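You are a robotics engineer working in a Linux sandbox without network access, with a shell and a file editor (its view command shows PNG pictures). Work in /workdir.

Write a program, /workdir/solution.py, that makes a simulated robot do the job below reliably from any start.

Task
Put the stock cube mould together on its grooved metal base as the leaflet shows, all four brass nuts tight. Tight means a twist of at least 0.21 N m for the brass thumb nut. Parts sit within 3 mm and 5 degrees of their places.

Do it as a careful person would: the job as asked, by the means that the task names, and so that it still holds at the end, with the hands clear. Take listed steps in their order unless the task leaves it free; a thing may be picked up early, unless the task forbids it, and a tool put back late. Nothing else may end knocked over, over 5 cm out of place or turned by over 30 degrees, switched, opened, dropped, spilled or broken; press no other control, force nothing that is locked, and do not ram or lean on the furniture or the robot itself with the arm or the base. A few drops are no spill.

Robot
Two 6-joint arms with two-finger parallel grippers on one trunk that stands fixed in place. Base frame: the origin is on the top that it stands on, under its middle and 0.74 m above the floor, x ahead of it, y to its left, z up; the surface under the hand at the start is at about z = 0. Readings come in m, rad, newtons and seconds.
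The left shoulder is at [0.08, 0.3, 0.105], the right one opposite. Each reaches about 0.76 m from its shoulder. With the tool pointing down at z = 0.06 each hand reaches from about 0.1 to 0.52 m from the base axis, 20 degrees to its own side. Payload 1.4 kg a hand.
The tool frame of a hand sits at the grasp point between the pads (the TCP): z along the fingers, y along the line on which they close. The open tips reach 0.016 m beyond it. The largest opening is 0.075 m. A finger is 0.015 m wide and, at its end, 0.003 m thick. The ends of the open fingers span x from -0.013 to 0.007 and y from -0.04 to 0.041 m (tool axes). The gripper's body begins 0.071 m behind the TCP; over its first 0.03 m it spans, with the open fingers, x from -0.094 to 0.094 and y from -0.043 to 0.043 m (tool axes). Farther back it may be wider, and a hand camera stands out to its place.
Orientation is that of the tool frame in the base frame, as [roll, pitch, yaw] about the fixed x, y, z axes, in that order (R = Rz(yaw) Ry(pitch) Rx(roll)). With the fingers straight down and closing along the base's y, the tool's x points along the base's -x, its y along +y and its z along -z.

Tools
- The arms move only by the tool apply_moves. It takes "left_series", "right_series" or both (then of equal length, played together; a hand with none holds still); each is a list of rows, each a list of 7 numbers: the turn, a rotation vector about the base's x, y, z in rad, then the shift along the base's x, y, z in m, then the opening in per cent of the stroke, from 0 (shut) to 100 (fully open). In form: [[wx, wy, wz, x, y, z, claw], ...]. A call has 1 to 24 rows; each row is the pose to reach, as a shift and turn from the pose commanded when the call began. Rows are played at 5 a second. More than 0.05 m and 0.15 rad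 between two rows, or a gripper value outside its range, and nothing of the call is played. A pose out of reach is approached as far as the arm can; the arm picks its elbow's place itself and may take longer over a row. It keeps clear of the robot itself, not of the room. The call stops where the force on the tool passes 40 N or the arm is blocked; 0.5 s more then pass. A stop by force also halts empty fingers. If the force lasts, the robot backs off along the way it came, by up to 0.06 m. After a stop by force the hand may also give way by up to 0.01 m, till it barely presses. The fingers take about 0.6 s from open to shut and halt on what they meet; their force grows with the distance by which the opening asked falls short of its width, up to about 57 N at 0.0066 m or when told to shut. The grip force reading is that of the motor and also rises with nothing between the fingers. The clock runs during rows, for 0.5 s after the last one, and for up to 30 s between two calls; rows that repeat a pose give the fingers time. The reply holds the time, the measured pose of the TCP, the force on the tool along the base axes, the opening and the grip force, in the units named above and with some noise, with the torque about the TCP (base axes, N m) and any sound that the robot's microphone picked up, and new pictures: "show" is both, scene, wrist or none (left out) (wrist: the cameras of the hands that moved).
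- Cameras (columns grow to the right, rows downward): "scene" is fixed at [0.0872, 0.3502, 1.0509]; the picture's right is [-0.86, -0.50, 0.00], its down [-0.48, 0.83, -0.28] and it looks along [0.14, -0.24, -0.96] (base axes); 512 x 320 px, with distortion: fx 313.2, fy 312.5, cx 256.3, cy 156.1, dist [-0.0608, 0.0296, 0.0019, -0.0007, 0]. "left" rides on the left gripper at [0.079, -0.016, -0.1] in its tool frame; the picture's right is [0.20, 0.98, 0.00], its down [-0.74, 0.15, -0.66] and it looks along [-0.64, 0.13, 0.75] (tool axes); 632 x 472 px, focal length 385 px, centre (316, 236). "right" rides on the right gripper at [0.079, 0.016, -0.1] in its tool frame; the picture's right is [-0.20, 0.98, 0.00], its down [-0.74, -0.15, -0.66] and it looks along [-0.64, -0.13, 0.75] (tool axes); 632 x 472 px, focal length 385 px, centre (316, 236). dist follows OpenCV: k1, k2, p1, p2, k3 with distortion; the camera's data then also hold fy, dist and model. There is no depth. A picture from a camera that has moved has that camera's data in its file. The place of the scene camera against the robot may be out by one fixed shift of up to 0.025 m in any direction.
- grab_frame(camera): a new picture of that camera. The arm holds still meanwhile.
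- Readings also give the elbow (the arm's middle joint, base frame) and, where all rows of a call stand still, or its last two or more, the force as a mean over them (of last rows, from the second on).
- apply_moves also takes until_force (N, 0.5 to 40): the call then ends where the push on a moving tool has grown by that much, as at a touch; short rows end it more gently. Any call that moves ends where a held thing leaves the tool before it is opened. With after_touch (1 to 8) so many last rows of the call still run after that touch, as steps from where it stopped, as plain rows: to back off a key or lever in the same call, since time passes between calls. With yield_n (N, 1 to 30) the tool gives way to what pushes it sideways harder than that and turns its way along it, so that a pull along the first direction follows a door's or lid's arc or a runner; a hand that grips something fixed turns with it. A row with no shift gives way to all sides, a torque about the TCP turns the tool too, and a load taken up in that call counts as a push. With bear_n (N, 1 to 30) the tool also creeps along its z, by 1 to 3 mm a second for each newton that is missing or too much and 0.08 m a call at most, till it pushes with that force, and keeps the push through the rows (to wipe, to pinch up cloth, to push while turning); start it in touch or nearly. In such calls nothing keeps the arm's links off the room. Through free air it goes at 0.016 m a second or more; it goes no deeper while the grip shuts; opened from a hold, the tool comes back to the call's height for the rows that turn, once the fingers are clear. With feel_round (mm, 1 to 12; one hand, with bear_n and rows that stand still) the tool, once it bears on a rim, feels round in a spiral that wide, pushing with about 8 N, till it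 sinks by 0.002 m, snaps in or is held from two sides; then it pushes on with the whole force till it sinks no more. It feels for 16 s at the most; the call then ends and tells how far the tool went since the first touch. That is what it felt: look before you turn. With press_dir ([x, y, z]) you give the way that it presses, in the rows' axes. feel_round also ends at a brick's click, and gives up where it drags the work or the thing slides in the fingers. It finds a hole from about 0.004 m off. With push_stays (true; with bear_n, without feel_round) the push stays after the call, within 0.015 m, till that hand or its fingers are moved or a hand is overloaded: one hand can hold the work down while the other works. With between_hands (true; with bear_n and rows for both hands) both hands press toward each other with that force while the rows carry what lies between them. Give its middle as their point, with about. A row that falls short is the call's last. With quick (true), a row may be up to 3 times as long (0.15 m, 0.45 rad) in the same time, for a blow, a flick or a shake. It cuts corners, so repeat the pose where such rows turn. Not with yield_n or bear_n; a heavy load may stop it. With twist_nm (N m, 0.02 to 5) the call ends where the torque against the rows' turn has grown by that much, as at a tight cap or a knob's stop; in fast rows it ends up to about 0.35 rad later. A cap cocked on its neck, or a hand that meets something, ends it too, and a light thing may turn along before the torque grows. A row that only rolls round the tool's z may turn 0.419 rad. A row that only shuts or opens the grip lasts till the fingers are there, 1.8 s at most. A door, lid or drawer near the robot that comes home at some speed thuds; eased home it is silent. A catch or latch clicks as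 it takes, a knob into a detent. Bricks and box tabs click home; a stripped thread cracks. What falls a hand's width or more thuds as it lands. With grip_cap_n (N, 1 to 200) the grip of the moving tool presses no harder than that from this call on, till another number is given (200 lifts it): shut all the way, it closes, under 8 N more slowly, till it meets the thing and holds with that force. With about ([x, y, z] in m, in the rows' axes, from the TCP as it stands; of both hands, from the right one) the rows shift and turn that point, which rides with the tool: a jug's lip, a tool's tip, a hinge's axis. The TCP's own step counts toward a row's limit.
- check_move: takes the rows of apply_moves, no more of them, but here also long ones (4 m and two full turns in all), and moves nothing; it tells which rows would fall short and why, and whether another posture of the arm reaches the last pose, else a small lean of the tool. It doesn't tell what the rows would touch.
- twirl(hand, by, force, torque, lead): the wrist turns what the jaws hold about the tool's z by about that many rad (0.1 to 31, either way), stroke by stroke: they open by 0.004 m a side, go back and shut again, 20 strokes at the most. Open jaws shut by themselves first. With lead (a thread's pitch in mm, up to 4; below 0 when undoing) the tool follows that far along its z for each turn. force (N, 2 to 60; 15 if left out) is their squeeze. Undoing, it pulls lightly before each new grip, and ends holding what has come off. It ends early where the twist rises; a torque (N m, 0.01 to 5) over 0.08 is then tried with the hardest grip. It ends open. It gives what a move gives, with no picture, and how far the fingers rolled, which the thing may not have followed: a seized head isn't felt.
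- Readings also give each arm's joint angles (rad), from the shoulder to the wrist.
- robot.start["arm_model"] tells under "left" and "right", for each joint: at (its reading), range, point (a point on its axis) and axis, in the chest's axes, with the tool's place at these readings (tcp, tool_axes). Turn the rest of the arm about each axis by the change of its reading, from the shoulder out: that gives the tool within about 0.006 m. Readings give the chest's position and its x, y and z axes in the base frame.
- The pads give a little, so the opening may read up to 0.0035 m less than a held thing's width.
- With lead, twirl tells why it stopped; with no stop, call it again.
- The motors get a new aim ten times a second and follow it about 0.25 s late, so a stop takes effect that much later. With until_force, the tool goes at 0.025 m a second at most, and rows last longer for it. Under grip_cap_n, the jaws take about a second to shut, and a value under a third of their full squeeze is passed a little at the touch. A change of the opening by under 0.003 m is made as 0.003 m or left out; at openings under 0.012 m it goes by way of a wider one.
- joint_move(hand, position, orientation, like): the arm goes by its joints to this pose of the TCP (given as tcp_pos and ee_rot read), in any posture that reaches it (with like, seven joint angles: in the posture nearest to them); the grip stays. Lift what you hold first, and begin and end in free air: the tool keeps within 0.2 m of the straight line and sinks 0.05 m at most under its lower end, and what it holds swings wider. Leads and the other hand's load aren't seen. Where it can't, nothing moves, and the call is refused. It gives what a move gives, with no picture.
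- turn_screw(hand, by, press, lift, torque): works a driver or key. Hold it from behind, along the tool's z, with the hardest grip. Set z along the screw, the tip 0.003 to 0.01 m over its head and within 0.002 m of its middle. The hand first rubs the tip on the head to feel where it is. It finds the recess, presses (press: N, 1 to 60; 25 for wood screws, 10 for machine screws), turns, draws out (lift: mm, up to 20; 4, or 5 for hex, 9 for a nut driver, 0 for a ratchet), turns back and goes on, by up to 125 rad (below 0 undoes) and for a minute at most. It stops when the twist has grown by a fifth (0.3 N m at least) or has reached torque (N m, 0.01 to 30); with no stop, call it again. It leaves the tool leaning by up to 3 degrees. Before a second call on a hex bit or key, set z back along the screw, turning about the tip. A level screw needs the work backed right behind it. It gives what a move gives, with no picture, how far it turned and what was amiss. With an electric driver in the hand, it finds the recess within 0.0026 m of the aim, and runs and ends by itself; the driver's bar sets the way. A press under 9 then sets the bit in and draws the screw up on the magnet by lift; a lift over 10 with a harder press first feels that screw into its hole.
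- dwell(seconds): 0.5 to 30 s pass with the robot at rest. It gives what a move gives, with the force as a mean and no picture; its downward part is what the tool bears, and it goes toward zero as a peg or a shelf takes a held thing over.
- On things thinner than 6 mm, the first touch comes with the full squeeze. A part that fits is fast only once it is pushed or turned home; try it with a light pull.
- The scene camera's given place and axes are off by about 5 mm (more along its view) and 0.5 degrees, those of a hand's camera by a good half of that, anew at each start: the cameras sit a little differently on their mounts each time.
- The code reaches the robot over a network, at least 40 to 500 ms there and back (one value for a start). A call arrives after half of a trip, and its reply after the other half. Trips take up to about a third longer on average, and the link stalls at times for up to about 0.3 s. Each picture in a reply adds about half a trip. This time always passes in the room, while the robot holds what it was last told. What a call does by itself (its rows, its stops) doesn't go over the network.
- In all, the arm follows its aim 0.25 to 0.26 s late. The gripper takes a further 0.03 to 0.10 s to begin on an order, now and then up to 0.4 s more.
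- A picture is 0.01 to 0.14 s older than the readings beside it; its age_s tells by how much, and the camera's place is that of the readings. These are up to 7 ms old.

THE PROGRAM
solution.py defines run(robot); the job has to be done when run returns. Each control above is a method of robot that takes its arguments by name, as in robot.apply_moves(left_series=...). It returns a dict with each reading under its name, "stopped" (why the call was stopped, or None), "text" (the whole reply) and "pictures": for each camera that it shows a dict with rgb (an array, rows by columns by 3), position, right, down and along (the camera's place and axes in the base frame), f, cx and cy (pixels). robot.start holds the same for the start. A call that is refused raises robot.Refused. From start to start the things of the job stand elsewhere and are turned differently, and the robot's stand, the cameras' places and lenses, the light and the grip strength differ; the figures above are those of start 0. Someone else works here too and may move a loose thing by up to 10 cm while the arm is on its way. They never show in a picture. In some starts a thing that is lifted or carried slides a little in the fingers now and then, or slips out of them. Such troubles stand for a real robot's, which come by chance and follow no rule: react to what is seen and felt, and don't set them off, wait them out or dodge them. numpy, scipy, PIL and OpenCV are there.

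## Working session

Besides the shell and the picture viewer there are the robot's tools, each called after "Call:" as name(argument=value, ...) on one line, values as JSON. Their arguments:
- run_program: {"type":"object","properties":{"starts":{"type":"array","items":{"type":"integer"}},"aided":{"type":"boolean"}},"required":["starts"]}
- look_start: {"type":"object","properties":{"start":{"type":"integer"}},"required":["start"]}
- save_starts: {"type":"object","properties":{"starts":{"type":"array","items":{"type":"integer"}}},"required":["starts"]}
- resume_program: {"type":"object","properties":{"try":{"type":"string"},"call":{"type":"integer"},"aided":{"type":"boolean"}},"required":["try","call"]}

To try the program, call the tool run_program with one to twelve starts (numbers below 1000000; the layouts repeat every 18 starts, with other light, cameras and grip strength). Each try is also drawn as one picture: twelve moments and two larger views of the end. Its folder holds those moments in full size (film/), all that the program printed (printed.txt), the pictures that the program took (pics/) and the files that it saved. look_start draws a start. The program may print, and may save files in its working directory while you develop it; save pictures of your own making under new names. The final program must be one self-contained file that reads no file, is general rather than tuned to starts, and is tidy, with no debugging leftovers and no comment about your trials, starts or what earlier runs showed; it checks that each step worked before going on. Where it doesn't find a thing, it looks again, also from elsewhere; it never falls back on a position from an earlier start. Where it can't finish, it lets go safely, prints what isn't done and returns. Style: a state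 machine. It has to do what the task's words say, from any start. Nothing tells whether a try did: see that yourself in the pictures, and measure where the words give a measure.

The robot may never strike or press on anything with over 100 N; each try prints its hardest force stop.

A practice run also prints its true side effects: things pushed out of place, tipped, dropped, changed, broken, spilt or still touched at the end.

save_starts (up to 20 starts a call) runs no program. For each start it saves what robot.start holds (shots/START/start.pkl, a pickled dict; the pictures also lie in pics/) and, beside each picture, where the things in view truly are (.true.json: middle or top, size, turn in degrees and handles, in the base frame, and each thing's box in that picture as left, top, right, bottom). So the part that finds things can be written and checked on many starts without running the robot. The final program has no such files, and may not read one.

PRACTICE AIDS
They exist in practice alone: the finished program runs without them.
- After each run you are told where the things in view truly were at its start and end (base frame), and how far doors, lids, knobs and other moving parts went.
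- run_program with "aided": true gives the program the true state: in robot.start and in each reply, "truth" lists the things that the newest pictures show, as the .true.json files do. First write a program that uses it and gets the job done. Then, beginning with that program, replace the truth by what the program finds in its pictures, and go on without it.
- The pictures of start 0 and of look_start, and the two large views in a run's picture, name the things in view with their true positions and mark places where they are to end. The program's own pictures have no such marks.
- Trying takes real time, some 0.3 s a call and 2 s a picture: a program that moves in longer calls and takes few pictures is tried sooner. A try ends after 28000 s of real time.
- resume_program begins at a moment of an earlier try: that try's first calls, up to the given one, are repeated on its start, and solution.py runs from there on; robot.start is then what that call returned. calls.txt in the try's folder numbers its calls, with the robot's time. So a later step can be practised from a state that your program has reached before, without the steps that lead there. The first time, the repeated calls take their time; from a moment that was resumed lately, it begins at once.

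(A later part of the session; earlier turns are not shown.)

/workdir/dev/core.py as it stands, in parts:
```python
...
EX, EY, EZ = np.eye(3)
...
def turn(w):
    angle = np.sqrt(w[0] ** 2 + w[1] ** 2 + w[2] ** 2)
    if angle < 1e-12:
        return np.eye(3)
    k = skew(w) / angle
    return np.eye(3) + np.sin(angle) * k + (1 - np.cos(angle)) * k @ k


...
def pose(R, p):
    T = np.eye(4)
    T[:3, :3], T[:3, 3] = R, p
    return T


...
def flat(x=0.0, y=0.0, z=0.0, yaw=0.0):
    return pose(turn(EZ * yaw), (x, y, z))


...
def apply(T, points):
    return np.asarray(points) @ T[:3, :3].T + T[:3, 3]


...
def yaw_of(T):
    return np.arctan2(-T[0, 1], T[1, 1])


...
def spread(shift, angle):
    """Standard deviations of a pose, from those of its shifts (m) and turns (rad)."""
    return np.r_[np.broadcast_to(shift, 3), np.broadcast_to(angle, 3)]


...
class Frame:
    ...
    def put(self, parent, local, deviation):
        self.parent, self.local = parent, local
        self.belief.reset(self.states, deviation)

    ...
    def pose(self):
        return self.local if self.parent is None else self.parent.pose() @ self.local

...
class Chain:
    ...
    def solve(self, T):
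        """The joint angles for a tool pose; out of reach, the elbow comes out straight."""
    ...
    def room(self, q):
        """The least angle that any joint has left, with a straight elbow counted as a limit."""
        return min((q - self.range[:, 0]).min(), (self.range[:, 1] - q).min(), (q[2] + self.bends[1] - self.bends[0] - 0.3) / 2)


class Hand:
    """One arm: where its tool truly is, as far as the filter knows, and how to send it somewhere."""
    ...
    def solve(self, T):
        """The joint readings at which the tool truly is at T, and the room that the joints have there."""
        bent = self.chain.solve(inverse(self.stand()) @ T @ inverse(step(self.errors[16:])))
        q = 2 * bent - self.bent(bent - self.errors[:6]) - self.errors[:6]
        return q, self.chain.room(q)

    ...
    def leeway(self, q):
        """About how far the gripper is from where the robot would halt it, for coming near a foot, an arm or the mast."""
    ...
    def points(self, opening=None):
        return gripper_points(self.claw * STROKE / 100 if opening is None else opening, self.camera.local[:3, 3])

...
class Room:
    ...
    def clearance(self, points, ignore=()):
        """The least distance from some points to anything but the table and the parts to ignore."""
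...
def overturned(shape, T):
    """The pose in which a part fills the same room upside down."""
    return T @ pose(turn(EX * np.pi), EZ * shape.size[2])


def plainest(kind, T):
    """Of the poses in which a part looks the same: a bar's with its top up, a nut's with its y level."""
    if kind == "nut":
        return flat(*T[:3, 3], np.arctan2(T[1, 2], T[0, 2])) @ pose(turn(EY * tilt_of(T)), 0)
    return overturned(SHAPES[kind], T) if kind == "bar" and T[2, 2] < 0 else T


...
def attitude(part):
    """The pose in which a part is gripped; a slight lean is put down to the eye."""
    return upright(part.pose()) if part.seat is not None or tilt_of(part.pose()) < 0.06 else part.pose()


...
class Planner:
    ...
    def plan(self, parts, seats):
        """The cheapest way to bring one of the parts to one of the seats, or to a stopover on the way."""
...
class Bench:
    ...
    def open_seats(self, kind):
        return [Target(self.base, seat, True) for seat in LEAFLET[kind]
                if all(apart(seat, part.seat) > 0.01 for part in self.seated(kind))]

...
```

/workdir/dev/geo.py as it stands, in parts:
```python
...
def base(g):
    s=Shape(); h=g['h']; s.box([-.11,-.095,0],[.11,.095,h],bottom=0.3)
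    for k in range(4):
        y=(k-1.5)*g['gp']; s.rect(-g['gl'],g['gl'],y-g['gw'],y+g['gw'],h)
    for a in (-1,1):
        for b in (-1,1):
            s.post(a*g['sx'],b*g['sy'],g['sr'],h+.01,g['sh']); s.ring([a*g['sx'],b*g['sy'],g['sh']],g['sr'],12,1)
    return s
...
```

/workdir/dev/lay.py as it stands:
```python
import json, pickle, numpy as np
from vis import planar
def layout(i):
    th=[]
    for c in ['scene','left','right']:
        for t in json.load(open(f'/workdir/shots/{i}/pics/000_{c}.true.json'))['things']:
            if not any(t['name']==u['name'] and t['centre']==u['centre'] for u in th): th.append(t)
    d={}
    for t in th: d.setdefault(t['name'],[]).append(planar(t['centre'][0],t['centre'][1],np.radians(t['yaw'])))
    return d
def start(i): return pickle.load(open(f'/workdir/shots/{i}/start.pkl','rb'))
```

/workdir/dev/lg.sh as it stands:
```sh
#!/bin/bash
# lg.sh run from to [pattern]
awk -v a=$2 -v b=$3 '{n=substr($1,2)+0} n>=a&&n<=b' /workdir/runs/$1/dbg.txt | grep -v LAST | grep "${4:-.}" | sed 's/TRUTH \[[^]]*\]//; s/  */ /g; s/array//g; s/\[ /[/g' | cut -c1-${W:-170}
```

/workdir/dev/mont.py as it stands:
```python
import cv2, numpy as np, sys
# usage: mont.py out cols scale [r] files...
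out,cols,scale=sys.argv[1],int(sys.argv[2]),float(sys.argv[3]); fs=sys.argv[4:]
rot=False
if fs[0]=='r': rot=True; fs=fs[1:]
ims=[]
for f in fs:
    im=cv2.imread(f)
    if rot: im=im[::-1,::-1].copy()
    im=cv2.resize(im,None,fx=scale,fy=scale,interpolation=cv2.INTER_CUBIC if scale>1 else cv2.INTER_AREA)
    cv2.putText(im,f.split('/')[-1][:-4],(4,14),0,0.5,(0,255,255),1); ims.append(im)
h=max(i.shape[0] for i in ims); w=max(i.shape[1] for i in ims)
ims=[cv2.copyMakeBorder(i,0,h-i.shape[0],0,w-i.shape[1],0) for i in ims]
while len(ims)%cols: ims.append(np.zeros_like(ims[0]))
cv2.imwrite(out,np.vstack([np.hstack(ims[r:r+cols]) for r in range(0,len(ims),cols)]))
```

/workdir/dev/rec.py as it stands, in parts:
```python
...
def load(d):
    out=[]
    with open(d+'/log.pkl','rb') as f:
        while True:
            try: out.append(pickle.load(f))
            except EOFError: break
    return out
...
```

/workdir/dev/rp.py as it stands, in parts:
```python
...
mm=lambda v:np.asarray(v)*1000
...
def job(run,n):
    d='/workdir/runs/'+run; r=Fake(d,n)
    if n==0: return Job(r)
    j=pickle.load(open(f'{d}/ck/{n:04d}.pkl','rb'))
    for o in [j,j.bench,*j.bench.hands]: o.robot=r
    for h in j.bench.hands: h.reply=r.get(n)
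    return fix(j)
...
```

```bash
cd /workdir; W=200 dev/lg.sh 027_start190 612 640 "rel\|step\|trace\|go\|settle\|STATE"| head -24; echo;  W=200 dev/lg.sh 027_start195 392 418 "rel\|step\|trace\|go\|settle\|STATE"; grep PLAN runs/027_start197/dbg.txt | tail -8 | cut -c1-140; ls runs/026_start197/pics | grep png | awk -F_ '$1>400 && $1<900' | sed 's/.png//; s/_left/l/; s/_right/r/' | sort -n | tr '\n' ' '
```

```text
[612] go [0.8 0. -1.4 2.1 -3.7 -3.1] F [0.3 0.4 -1.8]
[613] rel [-269.7 -182.1 -31.7 -3.3 4.9 -1166.5] inbase [191.3 -126.2 48. ] yaw -150.0 tilt 0 [0.04, 0.056]
[615] rel [-0.3 4.1 37. -9.4 2.8 -0.7] 
[615] STATE fit 1673s
[616] go [-1.9 3.9 1. 2.4 -3.2 4.3] F [3.9 2.2 0.1]
[617] rel [0.4 -4.5 9.6 -6.3 7.1 -8.8] 
[620] settle 3 [0.4 -1.7 0.4 -10.3 2.2 -7.2]
[621] rel [0.3 1.7 10.4 8.7 -2.5 6.6] inbase [-61.4 79.2 91. ] yaw -82.0 tilt 1 [0.083, 0.1]
[622] settle 1 [0.3 -0.7 -0.5 -5.4 0.9 -1.8]
[623] rel [-0.3 0.6 10. 5.4 0.2 0.9] 
[624] go [1.1 -0.1 1.7 -4.3 -2.7 -1.3] F [1.7 1.1 0.3]
[625] step [0.6 -0.4 -3. -6.1 1.1 -1.3] F [0.3 -0.1 0.5] T [20. 40. 20.] 
[626] step [0.5 -0.4 -3.5 -5.7 1.9 -1.3] F [0.3 -0.1 0.7] T [-30. 60. 30.] 
[627] rel [-0.3 0.4 2.5 5.1 -1.2 0.7] inbase [-60.4 79.4 84. ] yaw -83.0 tilt 1 [0.075, 0.092]
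[628] trace [0.4 0. -0.3 -2. 2.5 0.1] F [3.6 2. -1.9] T [-30. 60. 0.] inbase [-60.4 79.4 81. ] yaw -81.0 tilt 0 [0.073, 0.089] 
[629] step [0. -0.4 -1.4 -2. 2.9 -0.3] F [-1.4 -1. -3.1] T [-40. 50. 20.] inbase [-60.4 79.4 81. ] yaw -81.0 tilt 0 [0.073, 0.089] 
[630] rel [-0.2 0.4 0.8 3.4 -2.6 0.9] inbase [-60.4 79.4 81. ] yaw -81.0 tilt 0 [0.073, 0.089]
[630] STATE release 1729s
[633] go [0.8 -1.5 -7.2 -5.9 15.5 -0.3] F [-3.9 -2.6 -2.4]
[633] STATE inspect 1735s
[634] STATE progress 1736s
[634] STATE choose 1736s
[634] STATE screw 1736s
[637] go [4.1 -1.1 0.8 1.9 1.9 -9. ] F [4.6 1. 0. ]

[393] STATE carry 968s
[394] go [0.5 1. -0.9 5.2 1.7 7.1] F [-2. 2.8 -0.7]
[395] rel [-67.4 -317.6 -13.3 -5.9 -5.2 -1570.1] inbase [260. -68. 47.] yaw -90.0 tilt 0 [0.041, 0.054]
[397] rel [0.5 0.4 60.6 2.5 5.2 2.2] inbase [-61. 2. 119.] yaw 0.0 tilt 0 [0.113, 0.126]
[397] STATE fit 980s
[398] go [0.3 -0.9 -0.2 1.1 1.8 -2.4] F [2.5 -0.9 0.9]
[399] rel [-0.1 0.7 30. -1.5 -1.4 2.7] inbase [-61. 2. 89.] yaw 0.0 tilt 0 [0.083, 0.095]
[400] go [0.8 0.1 -0. -1.6 -0.3 -2.1] F [0.5 0.6 0.5]
[401] step [0.2 0.4 -2.7 -0.2 0.2 -1.5] F [-1.1 0.2 4. ] T [80. -260. 20.] inbase [-60. 2. 83.] yaw 0.0 tilt 0 [0.077, 0.089] 
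[402] step [0.2 0.3 -5. -0.2 0.2 -1.5] F [-1.6 -1.1 6. ] T [50. -280. 30.] inbase [-60. 2. 83.] yaw 0.0 tilt 0 [0.077, 0.089] 
[403] rel [-0.1 -0.5 24.1 -1.1 -0.6 0.3] inbase [-60. 2. 83.] yaw 0.0 tilt 0 [0.077, 0.089]
[404] trace [1.2 -0.1 2.3 -3.4 -9.5 -0.7] F [1.5 -0.1 0.8] T [-20. 30. -30.] inbase [-61. 1. 76.] yaw 0.0 tilt 1 [0.069, 0.083] 
[405] step [0.7 -0.7 -0.8 -2. -5. -0.3] F [0.5 -1.8 0.9] T [-10. 40. 20.] inbase [-61. 1. 73.] yaw 0.0 tilt 0 [0.066, 0.08] 
[406] step [0.4 -0.7 -1.9 -1.1 -2.7 -0.5] F [2.3 -1. 0.2] T [-30. 60. -10.] inbase [-61. 1. 70.] yaw 0.0 tilt 0 [0.064, 0.077] 
[407] step [0.7 -0.8 -0.2 -1. -2.3 -0.7] F [-1.5 1. 0.8] T [-60. -70. 60.] inbase [-61. 1. 67.] yaw 0.0 tilt 0 [0.06, 0.073] 
[408] rel [-1.2 0.1 7.4 -1. 1.4 -1. ] inbase [-61. 1. 67.] yaw 0.0 tilt 0 [0.06, 0.073]
[409] step [1.2 -0.3 -4.4 0.6 -1.7 0.6] F [-1.6 -1. 4.1] T [-40. -340. 0.] inbase [-61. 1. 66.] yaw 0.0 tilt 0 [0.06, 0.073] 
[410] rel [-1.3 0.2 7.2 -1.6 1.1 -1.1] inbase [-61. 1. 66.] yaw 0.0 tilt 0 [0.06, 0.073]
[411] trace [1. -0.2 0.9 0.1 -5.3 0.7] F [2. -1.1 1.1] T [-50. 80. -40.] inbase [-60. 1. 61.] yaw 0.0 tilt 0 [0.054, 0.067] 
[412] step [1. -0.5 -2.7 -0.4 -6.4 -0.1] F [-2.4 0. 4.6] T [10. -260. 110.] inbase [-60. 1. 61.] yaw 0.0 tilt 0 [0.054, 0.067] 
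[413] rel [-1.5 0.1 1.2 -2.3 6.1 -1.8] inbase [-60. 1. 60.] yaw 0.0 tilt 0 [0.054, 0.067]
[414] rel [-1.5 0.1 1.2 -3. 6. -2.2] inbase [-60. 1. 60.] yaw 0.0 tilt 0 [0.054, 0.067]
[414] STATE release 1083s
[417] go [-1. -0.1 -0.1 -3.3 -4.6 -1.8] F [-1.6 0.4 -2. ]
[417] STATE inspect 1092s
[418] STATE progress 1094s
[418] STATE choose 1094s
[418] STATE consider 1094s
[418] STATE pick 1094s
[296] PLAN (0.83, 'left', 'cross slat#14', 'tilt', 0.1, array([-2.,  0., 19.]), 'seat', '', '', array([75.,  0., 20.])) 0.3s
[334] PLAN (0.49, 'right', 'lid#1', 'tilt', 0.2, array([ 0.,  0., 16.]), 'seat', '', '', array([ 0.,  0., 41.])) 0.1s
[370] PLAN (0.82, 'right', 'bar#4', 'tilt', 0.2, array([0., 0., 4.]), 'seat', '', '', array([-60.,   0.,  54.])) 0.6s
[404] PLAN (0.89, 'left', 'bar#5', 'tilt', 0.2, array([0., 0., 4.]), 'seat', '', '', array([60.,  0., 54.])) 0.3s
[440] PLAN (0.22, 'left', 'nut#9', 'tilt', 0.0, array([0., 0., 5.]), 'seat', '', '', array([60., 80., 73.])) 1.4s
[462] PLAN (0.23, 'right', 'nut#7', 'tilt', 0.0, array([0., 0., 5.]), 'seat', '', '', array([-60.,  80.,  73.])) 1.0s
[492] PLAN (0.41, 'right', 'nut#8', 'tilt', 0.4, array([0., 0., 5.]), 'seat', '', '', array([-60., -80.,  73.])) 0.6s
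[518] PLAN (0.45, 'left', 'nut#6', 'tilt', 0.5, array([0., 0., 5.]), 'seat', '', '', array([ 60., -80.,  73.])) 0.3s
402r 406r 412r 414r 416r 418r 421r 423r 425r 429r 432r 437r 441r 443r 447r 451l 454l 456l 459l 461l 463l 465l 469l 472l 476l 479l 480l 482l 485l 488l 492l 495l 498l 499l 501l 505l 509l 512l 516l 519l 522l 523l 525l 527l 531l 534l 538l 541l 542l 546l 548l 550l 553l 556l 560l 563l 564l 566l 568l 574l 577l 580l 584l 585l 587l 591l 594l 597l 600l 604l 605l 607l 612l 614l 620l 623l 626l 629l 630l 633l 635l 638l 641l 643l 646l 649l 652l 655l 656l 658l 660l 664l 668l 671l 674l 675l 677l 682l 685l 688l 691l 692l 695l 699l 702l 708l 711l 714l 717l 718l 721l 723l 725l 728l 733l 735l 738l 741l 744l 745l 747l 750l 754l 757l 762l 765l 766l 768l 773l 776l 779l 782l 783l 785l 789l 792l 796l 799l 803l 804l 808l 810l 816l 821r 823r 825r 827r 831r 834r 836r 838r 842r 847r 850r 853r 856r 857r 859r 863r 865r 870r 874r 877r 880r 881r 883r 887r 889r 895r 898r 
```

```bash
cd /workdir; P=runs/026_start197/pics; python3 dev/mont.py /tmp/m.png 3 0.85 $P/451_left.png $P/456_left.png $P/459_left.png $P/461_left.png $P/465_left.png $P/469_left.png $P/479_left.png $P/498_left.png $P/522_left.png
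```

```text
(no output)
```

View /tmp/m.png

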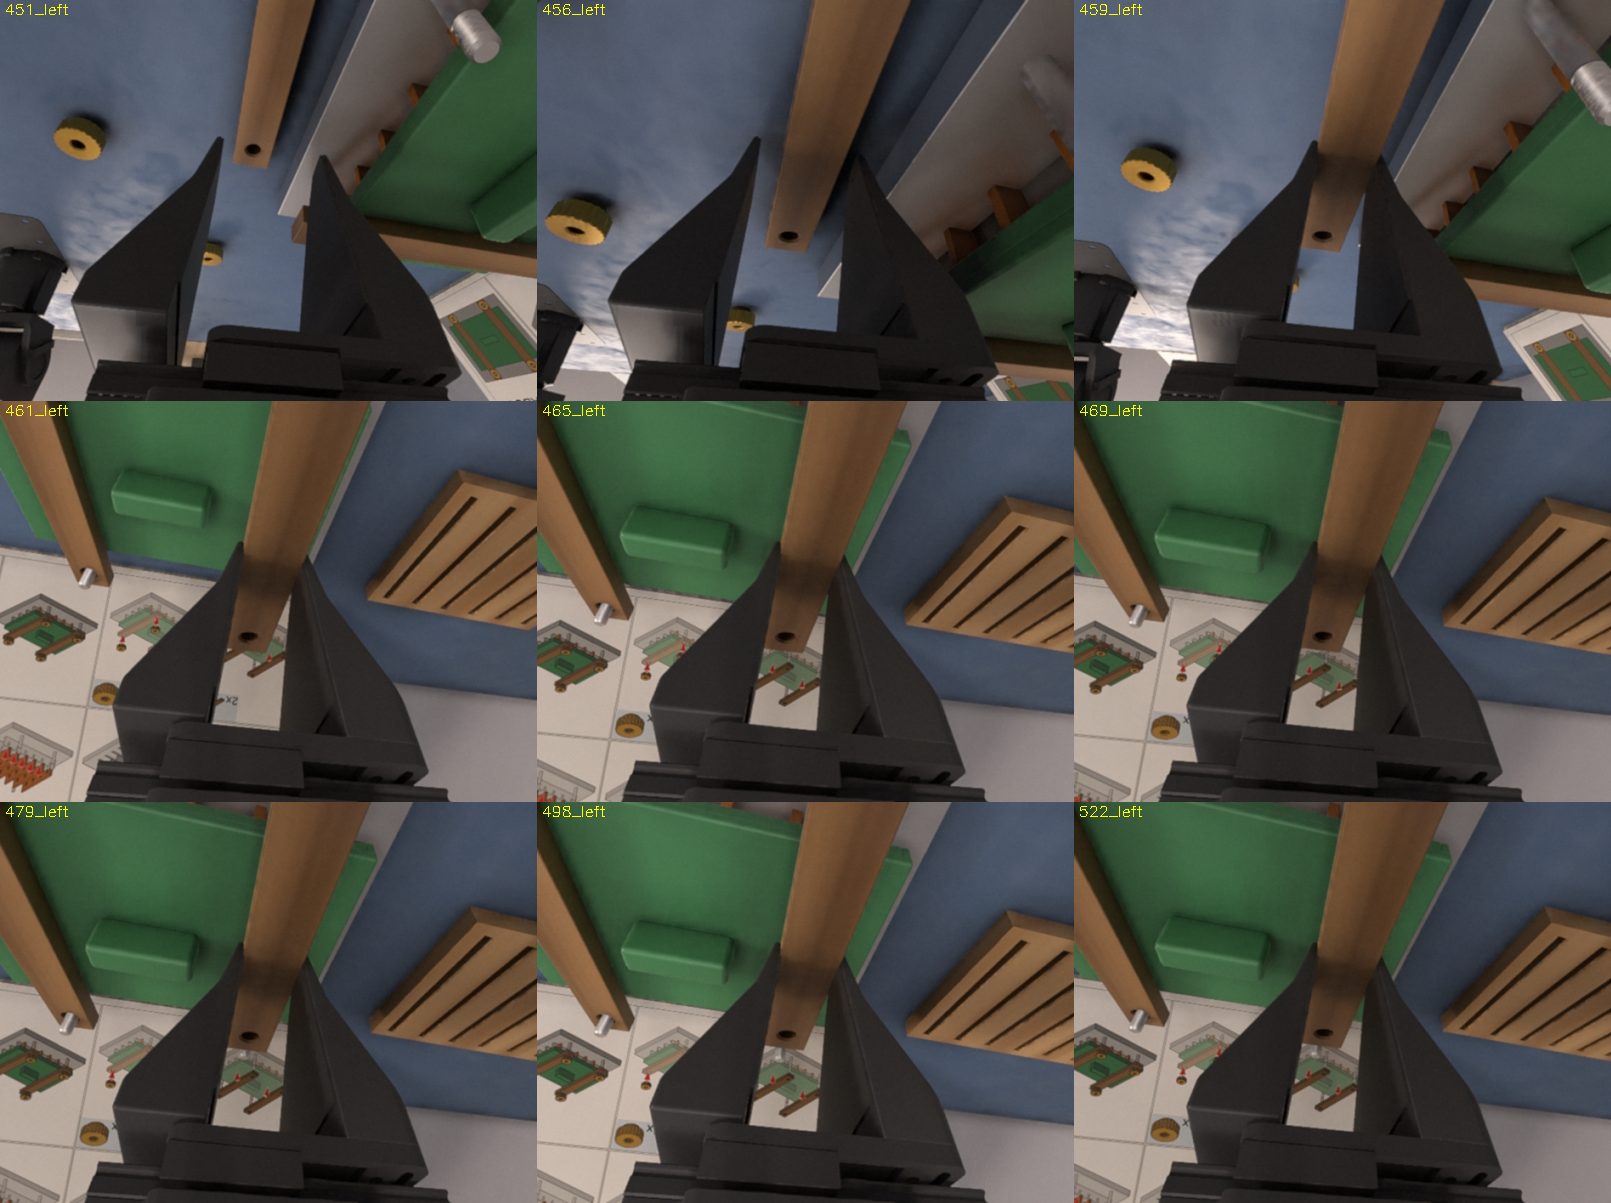

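```bash
cd /workdir; for n in 451 456 465; do python3 -c "
import json;j=json.load(open('runs/026_start197/pics/${n}_left.json'));print(j['position'],j['along'])"; done; ls runs/027_start197/pics | grep json | awk -F_ '$1>404 && $1<425' | while read f; do python3 -c "
import json;j=json.load(open('runs/027_start197/pics/$f'));print('$f',j['position'],j['along'])"; done;  W=150 dev/lg.sh 027_start197 404 422 obs; O=runs/027_start197/ov;  python3 dev/mont.py /tmp/m.png 3 0.55 $(ls $O | awk '$1>="0405" && $1<="0422"' | sed "s|^|$O/|" | head -6) runs/026_start197/film/*0[5678]*.png; ls runs/026_start197/film
```

```text
[0.2632, 0.0926, 0.1663] [0.1139, -0.7895, -0.6031]
[0.2588, 0.0926, 0.105] [0.1137, -0.7815, -0.6135]
[0.2685, 0.0484, 0.1808] [0.8274, 0.0772, -0.5562]
405_right.json [0.3824, -0.1042, 0.1633] [0.1743, 0.7516, -0.6362]
409_right.json [0.3806, -0.1043, 0.1603] [0.1734, 0.7471, -0.6418]
414_right.json [0.1909, -0.1689, 0.2167] [0.6885, 0.3676, -0.6252]
416_right.json [0.1325, -0.4399, 0.1652] [0.523, 0.5355, -0.6632]
418_right.json [0.133, -0.438, 0.125] [0.5217, 0.5344, -0.665]
420_right.json [0.1311, -0.4387, 0.1068] [0.521, 0.5339, -0.666]
423_right.json [0.1308, -0.439, 0.1452] [0.5232, 0.5309, -0.6667]
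[404] obs r OK b271:0.87 b111:0.90 0.4s F [-2.2 -2.2 -1.1] op 40.1
[408] obs l OK b105:0.74 | b105:0.74 0.7s F [-0.6 0.4 0.4] op 40.1
[410] obs l OK b122:0.67 | b122:0.69 | b112:0.90 1.6s F [-0.4 0.3 0.9] op 40.1
[412] obs l OK b127:0.86 0.4s F [1.7 -2.2 0.2] op 40.1
[414] obs l OK b121:0.88 0.4s F [0.9 0.1 1.4] op 40.1
[417] obs l OK b75:0.88 0.5s F [0.4 -0.3 -2.2] op 22.8
[419] obs l OK b231:0.81 b70:0.72 | b232:0.86 b70:0.90 0.7s F [-3.7 1.8 -0.8] op 22.8
[421] obs l OK b205:0.82 b70:0.83 0.4s F [3.4 -1.5 1.3] op 22.8
00_0s.png
01_52s.png
02_152s.png
03_249s.png
04_491s.png
05_750s.png
06_1037s.png
07_1283s.png
08_1674s.png
09_2058s.png
10_2666s.png
11_2812s.png
```

View /tmp/m.png

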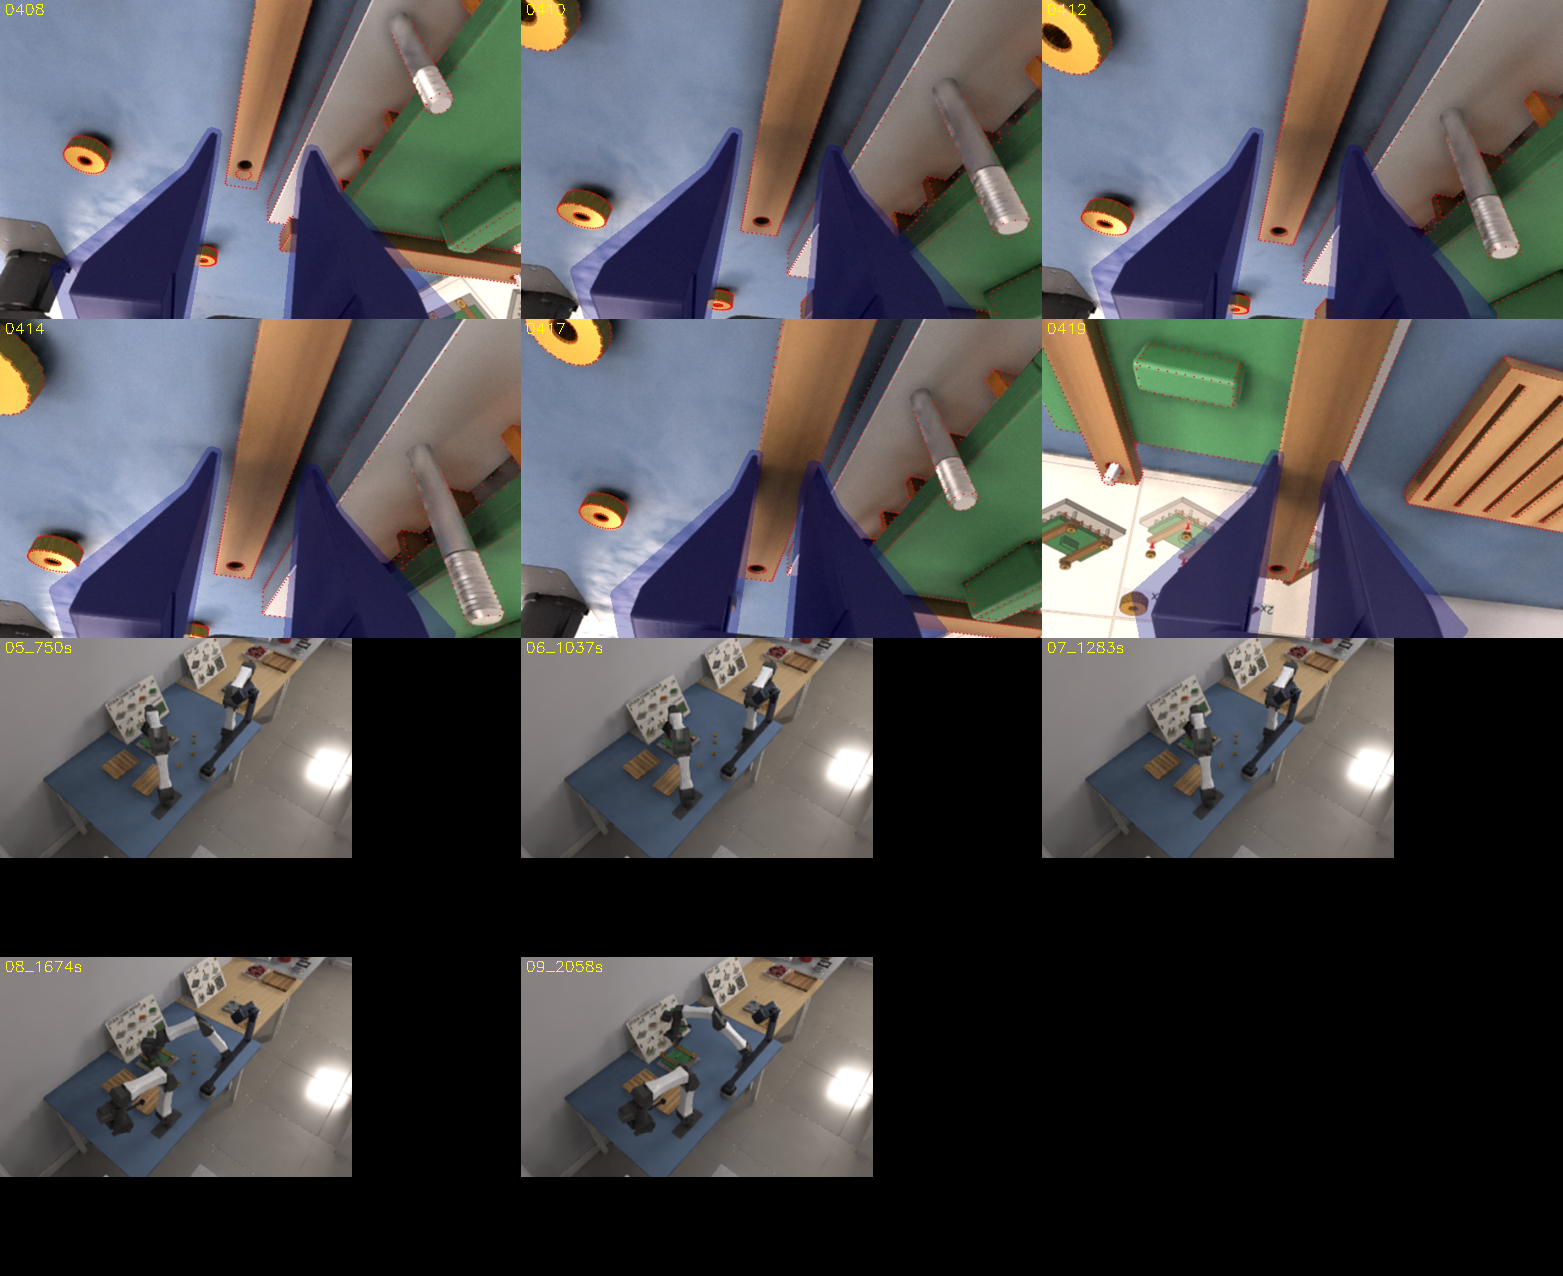

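```bash
cd /workdir; python3 - <<'E'
import sys; sys.argv=['x','02']; sys.path.insert(0,'dev')
import es, numpy as np
for r in es.rows:
    if r['kind']=='cross slat' and (r['traces']>2 or r['tilt']>0.35) and r['errs']:
        e=r['errs'][-1]; print(r['run'],r['n'],r['side'],r['tilt'],r['place'],'seat',r['seat'][0],'cost',r['cost'],'traces',r['traces'],r['fail'],'end: true z %.1f xy %.1f %.1f'%(e[2]+e[5],e[3],e[4]))
E
python3 dev/mont.py /tmp/m.png 2 0.85 runs/027_start187/ov/0348.jpg runs/027_start187/ov/0360.jpg
```

```text
020_start12 263 left 0.4 -8.2 seat -75.0 cost 1.61 traces 1 0 end: true z 2.0 xy -0.1 1.4
020_start4 133 right 0.6 -11.0 seat -75.0 cost 2.29 traces 2 0 end: true z 0.0 xy 0.6 0.2
020_start4 169 left 0.5 -9.7 seat -45.0 cost 1.68 traces 2 0 end: true z 28.0 xy -4.1 -1.1
020_start6 143 right 0.4 -8.2 seat -75.0 cost 1.41 traces 1 0 end: true z 1.0 xy 0.0 2.3
020_start6 182 right 0.5 -9.7 seat -45.0 cost 1.84 traces 1 0 end: true z 0.0 xy 0.0 1.8
020_start6 213 right 0.6 -11.0 seat -15.0 cost 2.0 traces 2 0 end: true z 2.0 xy 0.0 0.3
020_start6 252 right 0.6 -11.0 seat 15.0 cost 2.3 traces 2 0 end: true z 3.0 xy -1.0 0.8
020_start6 282 left 0.6 -41.0 seat 45.0 cost 2.81 traces 2 0 end: true z 4.0 xy -1.0 0.2
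020_start6 321 left 0.6 -11.0 seat 75.0 cost 2.12 traces 10 1 end: true z 4.0 xy -1.0 0.7
020_start7 126 right 0.4 -8.2 seat -75.0 cost 1.55 traces 72 9 end: true z 13.0 xy -1.3 -2.3
022_start16 161 right 0.1 -2.0 seat -75.0 cost 0.94 traces 6 1 end: true z 10.0 xy -0.1 0.4
022_start16 256 left 0.5 -32.0 seat -45.0 cost 2.58 traces 1 0 end: true z 2.0 xy -1.0 0.4
022_start16 286 left 0.4 -2.0 seat -15.0 cost 2.13 traces 0 0 end: true z 0.0 xy -1.0 0.4
022_start22 123 right 0.6 -2.0 seat -75.0 cost 2.69 traces 5 0 end: true z 4.0 xy 1.5 1.3
022_start22 177 left 0.5 -2.0 seat -45.0 cost 2.31 traces 4 0 end: true z 4.0 xy -0.3 0.3
025_start110 230 left 0.6 -2.0 seat -75.0 cost 4.32 traces 6 1 end: true z 14.0 xy -5.0 -1.6
025_start112 276 right 0.6 -2.0 seat -75.0 cost 4.9 traces 6 0 end: true z 5.0 xy 0.6 0.2
025_start114 524 right 0.6 -2.0 seat -75.0 cost 1.94 traces 6 1 end: true z 5.0 xy 1.0 0.3
025_start122 308 left 0.0 28.0 seat -15.0 cost 3.01 traces 6 1 end: true z 15.0 xy 3.6 -1.0
027_start186 202 right 0.5 -2.0 seat -15.0 cost 2.44 traces 0 0 end: true z 1.0 xy 0.0 1.3
027_start186 235 right 0.6 -32.0 seat 15.0 cost 2.84 traces 0 0 end: true z 0.0 xy 0.0 0.7
027_start186 269 left 0.6 -32.0 seat 45.0 cost 3.01 traces 1 0 end: true z 4.0 xy -1.0 1.2
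027_start186 303 left 0.5 -32.0 seat 75.0 cost 2.38 traces 0 0 end: true z 1.0 xy -1.0 0.7
027_start187 171 right 0.4 -32.0 seat -75.0 cost 3.05 traces 0 0 end: true z 1.0 xy 0.5 -0.1
027_start187 204 right 0.4 -32.0 seat -45.0 cost 2.15 traces 2 0 end: true z 3.0 xy -0.2 -1.5
027_start187 252 right 0.6 -2.0 seat -15.0 cost 2.45 traces 1 0 end: true z 4.0 xy -0.3 1.1
027_start187 288 right 0.6 -2.0 seat 15.0 cost 2.55 traces 0 0 end: true z 2.0 xy 0.0 0.8
027_start187 320 right 0.6 -32.0 seat 45.0 cost 2.85 traces 6 1 end: true z 6.0 xy -0.8 1.4
027_start187 393 left 0.5 -32.0 seat 75.0 cost 2.57 traces 3 0 end: true z 2.0 xy -1.6 1.0
027_start190 130 left 0.6 -32.0 seat -75.0 cost 2.91 traces 4 0 end: true z 3.0 xy -0.2 1.1
027_start190 176 left 0.5 -32.0 seat -45.0 cost 2.34 traces 6 1 end: true z 14.0 xy 0.5 6.1
027_start190 279 left 0.5 -2.0 seat -15.0 cost 2.19 traces 3 0 end: true z 3.0 xy 0.2 1.7
027_start190 329 left 0.4 -2.0 seat 15.0 cost 1.7 traces 0 0 end: true z 0.0 xy 0.3 0.5
027_start213 234 left 0.1 -2.0 seat -15.0 cost 0.83 traces 3 0 end: true z 1.0 xy 0.0 -1.0
```

View /tmp/m.png

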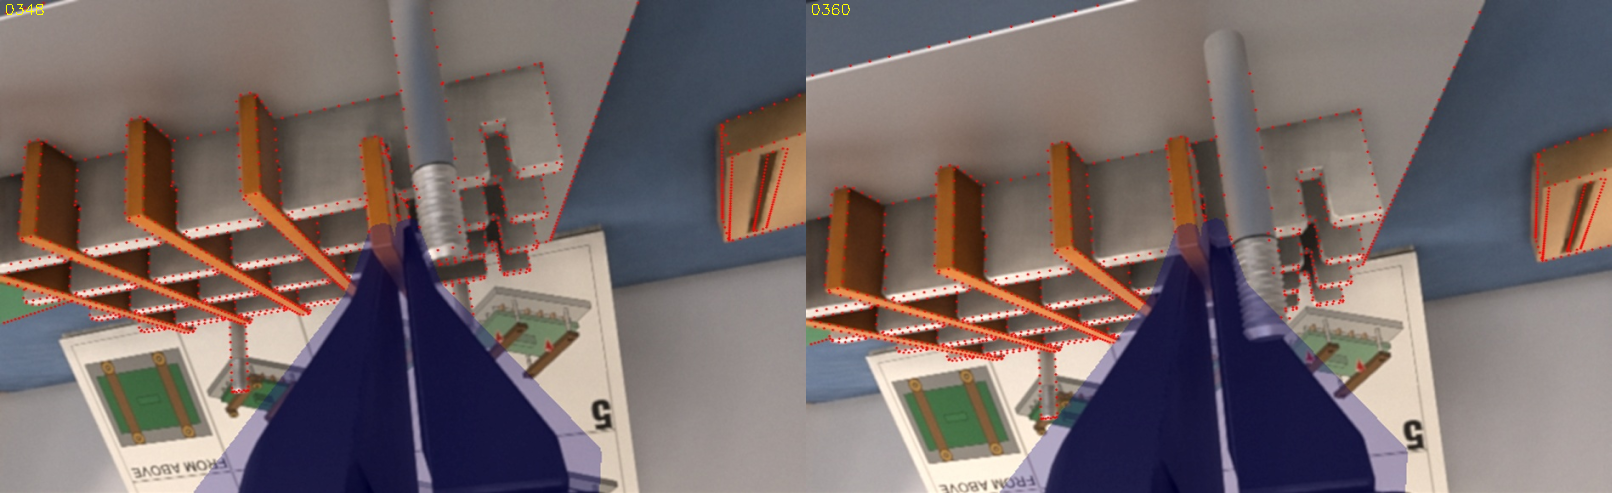

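```bash
cd /workdir; cat dev/pl.py dev/pd.py dev/ed.py; cat dev/drop.py
```

```text
import sys; sys.path.insert(0,'/workdir/dev')
from rp import *
import time
from lay import layout,start
Hand.barred=lambda s,T:s.leeway(s.solve(T)[0])<0.008
class R:
    class Refused(Exception): pass
for i in range(18):
    r=R(); r.start=start(i); j=Job(r); b=j.bench; d=layout(i); b.room.bare[:]=1
    for k,n in (('base','mould base'),('lid','mould lid'),('bar','clamp bar'),('nut','brass thumb nut')):
        for p,T in zip(b.things[k],d.get(n,[])): p.put(None,flat(*T[:2,3],0,yaw_of(T)),lying(.001,.01))
    for n in ('long','cross'):
        Ts=d[n+' slat']; b.things[n+' rack'][0].put(None,flat(*np.mean([t[:2,3] for t in Ts],0),0,yaw_of(Ts[0])),lying(.001,.01))
    out=[]; t=time.time()
    for _ in range(24):
        try: st=j.choose(); st=j.consider() if st=="consider" else st
        except Setback as e: out.append(str(e)); break
        if st!='pick': break
        p=j.plan; out.append(f"{p.part.kind[:2]}{p.hand.side[0].upper()}{p.grip.tilt*10:.0f}/{p.cost:.1f}"+('' if abs(p.grip.tips[0,3])<.01 else '@%d'%(p.grip.tips[0,3]*100))+('' if p.target.seat else '>'))
        if p.target.parent: lodge(p.part,p.target.parent,p.target.local)
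        else: p.part.put(None,p.target.local,lying(.001,.01))
    print(i,f'{time.time()-t:.0f}s',' '.join(out))
"""offline: can fallen slats be brought on?"""
import sys; sys.path.insert(0,'/workdir/dev')
from rp import *
import time
from lay import layout,start
Hand.barred=lambda s,T:s.leeway(s.solve(T)[0])<0.008
class R:
    class Refused(Exception): pass
for i in range(int(sys.argv[1]),18,2):
    rnd=np.random.default_rng(i)
    r=R(); r.start=start(i); j=Job(r); b=j.bench; d=layout(i); b.room.bare[:]=1
    for k,n in (('base','mould base'),('lid','mould lid'),('bar','clamp bar'),('nut','brass thumb nut')):
        for p,T in zip(b.things[k],d.get(n,[])): p.put(None,flat(*T[:2,3],0,yaw_of(T)),lying(.001,.01))
    for n in ('long','cross'):
        Ts=d[n+' slat']; b.things[n+' rack'][0].put(None,flat(*np.mean([t[:2,3] for t in Ts],0),0,yaw_of(Ts[0])),lying(.001,.01))
    out=[]; t=time.time()
    for kind in ('long slat','cross slat'):
        for n in range(4):
            p=b.things[kind][n]; seat=b.open_seats(kind)[rnd.integers(len(LEAFLET[kind]))]; keep=p.parent,p.local; u=(n+rnd.random())/4
            xy=p.pose()[:2,3]*(1-u)+where(seat)[:2,3]*u; p.parent=p.local=p.seat=None
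            T=flat(*xy,0,rnd.uniform(0,6.3))@pose(turn(EX*np.pi/2),0); h=Hunt(b.room,p.shape).relief()[cells_of(apply(T,p.shape.outline()))].max()
            p.put(None,raised(T,min(h,.045)+.0025),lying(.001,.01)); q=b.planner.plan([p],[seat])
            out.append(f'{kind[0]}{q.hand.side[0].upper()}{q.cost:.1f}'+'>'*(not q.target.seat)+'_'*(q.target.parent is None) if q else kind[0]+'--%d'%len(b.planner.picks(p,SIDE_GRIPS[kind]))); lodge(p,*keep)
    print(i,f'{time.time()-t:.0f}s',mm(b.base.local[:2,3]),' '.join(out))
def sub(f,a,b,n=1):
    f='/workdir/'+f; s=open(f).read(); assert s.count(a)>=1,(f,a); assert n==0 or s.count(a)==n,(f,a,s.count(a)); open(f,'w').write(s.replace(a,b))

def cut(f,a,b,new):
    f='/workdir/'+f; s=open(f).read(); i=s.index(a); j=s.index(b,i) if b else len(s); open(f,'w').write(s[:i]+new+s[j:])
"""Development: lets parts fall on purpose."""
import dbg, core
from dbg import *
from lay import layout
class D: left={}; rnd=None; at=None; count=collections.Counter(); times={}
_follow=Hand.follow
def follow(s,path,claws=None,pushes=None,**k):
    j=G.job; caller=sys._getframe(1).f_code.co_name
    if not(s.held and j.state=='carry' and D.at==caller): return _follow(s,path,claws,pushes,**k)
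    D.at=None; r=D.rnd; n=r.integers(len(path)//3,len(path))+1; path=list(path[:n]); claws=[s.claw]*n
    if caller=='swing' and s.pose_at(path[-1])[2,3]>0.1 and s.held.kind in('nut','bar'):
        T=s.pose_at(path[-1])
        for _ in range(20):
            with contextlib.suppress(OutOfReach):
                path.append(s.posture(raised(T,.02)@pose(turn(EX*r.uniform(-1,1)),0))); claws.append(0); break
    claws[-1]=min(100,100*(s.grip.width+0.012)/STROKE); log('INJECT',name(s.held),caller,n)
    _follow(s,path,claws); raise Setback('a held thing left the tool')
Hand.follow=follow
_carry=Job.carry
def carry(s):
    p=s.plan.part; D.at=None
    if D.count[p]<D.times.get(p.kind,0) and s.plan.target.seat: D.count[p]+=1; D.at='trace' if D.rnd.random()<.25 else 'swing'
    return _carry(s)
Job.carry=carry
_give=Job.give_up
def give_up(s):
    b=s.bench; log('ABANDON'); print('ABANDON',s.kind)
    bad=[p for p in b.things[s.kind] if p.seat is None and not p.on_table()]
    if b.held() or not bad: return _give(s)
    for p in bad: b.things[s.kind].remove(p); b.belief.parts.remove(p); LEAFLET[s.kind][:]=[x for x in LEAFLET[s.kind] if x is not b.open_seats(s.kind)[-1].local]
    for h in b.unparked: b.retreat(h)
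    return 'progress'
Job.give_up=give_up
def main(robot,modes,limit):
    c=[t['centre'] for t in robot.start['truth'] if t['name']=='mould base'][0]
    i=min(range(18),key=lambda i:np.linalg.norm(layout(i)['mould base'][0][:2,3]-c[:2])); mode=modes[i]
    D.rnd=np.random.default_rng(int(robot.start['pictures']['scene']['rgb'].sum())); dbg.LIMIT=limit; core.PATIENCE=6
    if mode=='slats': D.times={'long slat':1,'cross slat':1}
    if mode=='cross': D.times={'cross slat':1,'lid':1}
    if mode=='rest':
        D.times={'lid':1,'bar':1,'nut':1}; del LEAFLET['long slat'],LEAFLET['cross slat']
        for k in('lid','bar'): LEAFLET[k][:]=[raised(T,-0.021) for T in LEAFLET[k]]; GATES[k]+=0.021
    if mode=='nuts':
        D.times={'nut':2}
        for k in list(LEAFLET)[:-1]: del LEAFLET[k]
    print(i,mode); dbg.main(robot,stop=lambda j:j.state=='screw')
```

```bash
cd /workdir; for n in 634 636 642 644 648 656 658 662; do python3 -c "
import json;j=json.load(open('runs/026_start195/pics/${n}_left.json'));print($n,j['position'],j['along'])"; done; cat > /tmp/t.py <<'E'
import sys; sys.path.insert(0,'/workdir/dev')
from rp import *
import time
Hand.barred=lambda s,T:s.leeway(s.solve(T)[0])<0.008
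j=job('027_start195',723); b=j.bench
for p in b.belief.parts+[h.camera for h in b.hands]: p.pivot=np.eye(4)
n=b.belief.parts[6]
print(mm(b.base.pose()[:3,3]))
for x,y in ((.5,.13),(.5,.15),(.49,.17),(.51,.17),(.48,.11),(.52,.11)):
    n.put(None,plainest('nut',overturned(n.shape,flat(x,y))@pose(turn(EY*.01),0)),spread(.002,.03))
    t=time.time(); p=b.planner.plan([n],b.open_seats('nut'))
    if not p: print(x,y,None); continue
    T=attitude(n)@flat(yaw=p.spin)@p.grip.tool; P=p.hand.points(p.grip.opening); W=apply(T,P)
    g=np.array([b.room.clearance(w[None],[n]) for w in W]); k=np.argsort(g)[:3]
    print(x,y,f'{time.time()-t:.0f}s cost {p.cost:.1f}',p.hand.side,'tilt',p.grip.tilt,'yaw %.2f'%yaw_of(T),[(mm(P[i]),round(g[i]*1000,1)) for i in k])
E
OMP_NUM_THREADS=1 python3 /tmp/t.py
```

```text
634 [0.3978, 0.1185, 0.1153] [0.8663, 0.4013, -0.2974]
636 [0.3954, 0.1185, 0.0865] [0.8642, 0.3972, -0.3088]
642 [0.3982, 0.1208, 0.1173] [0.8629, 0.4032, -0.3048]
644 [0.3972, 0.1211, 0.0859] [0.8641, 0.4, -0.3054]
648 [0.3972, 0.1213, 0.0855] [0.8638, 0.3994, -0.3073]
656 [0.3972, 0.1196, 0.1165] [0.8653, 0.3986, -0.3041]
658 [0.3955, 0.1198, 0.086] [0.8625, 0.4064, -0.3017]
662 [0.3956, 0.1198, 0.0856] [0.8642, 0.4023, -0.302]
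[367.7 121.6  -0.1]
0.5 0.13 1s cost 3.1 left tilt 0.6000000000000001 yaw -0.00 [(array([ 40., -43., -71.]), np.float64(-3.1)), (array([ 40. , -21.5, -71. ]), np.float64(-3.1)), (array([ 40.,   0., -71.]), np.float64(-3.1))]
0.5 0.15 1s cost 3.1 left tilt 0.6000000000000001 yaw -0.00 [(array([ 40., -43., -71.]), np.float64(-3.1)), (array([ 40. , -21.5, -71. ]), np.float64(-3.1)), (array([ 40.,   0., -71.]), np.float64(-3.1))]
0.49 0.17 1s cost 3.8 left tilt 0.6000000000000001 yaw -0.00 [(array([ -4.5,  21. , -50. ]), np.float64(-4.1)), (array([  6.,  21., -60.]), np.float64(-4.0)), (array([ -2.7, -25. ,  10. ]), np.float64(-3.9))]
0.51 0.17 1s cost 3.4 left tilt 0.6000000000000001 yaw -0.00 [(array([ 20.9,  21.5, -71. ]), np.float64(-3.6)), (array([ 105. ,    8.2, -130. ]), np.float64(-3.5)), (array([ 40., -43., -71.]), np.float64(-3.1))]
0.48 0.11 1s cost 4.2 left tilt 0.5 yaw -0.00 [(array([ -4.5, -42.6, -50. ]), np.float64(-4.7)), (array([ 40., -43., -71.]), np.float64(-4.2)), (array([ 80. , -37.8, -83. ]), np.float64(-3.8))]
0.52 0.11 1s cost 3.8 left tilt 0.5 yaw -0.00 [(array([ 40., -43., -71.]), np.float64(-4.2)), (array([ 80. , -37.8, -83. ]), np.float64(-3.8)), (array([ 80. , -14.8, -83. ]), np.float64(-3.8))]
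```

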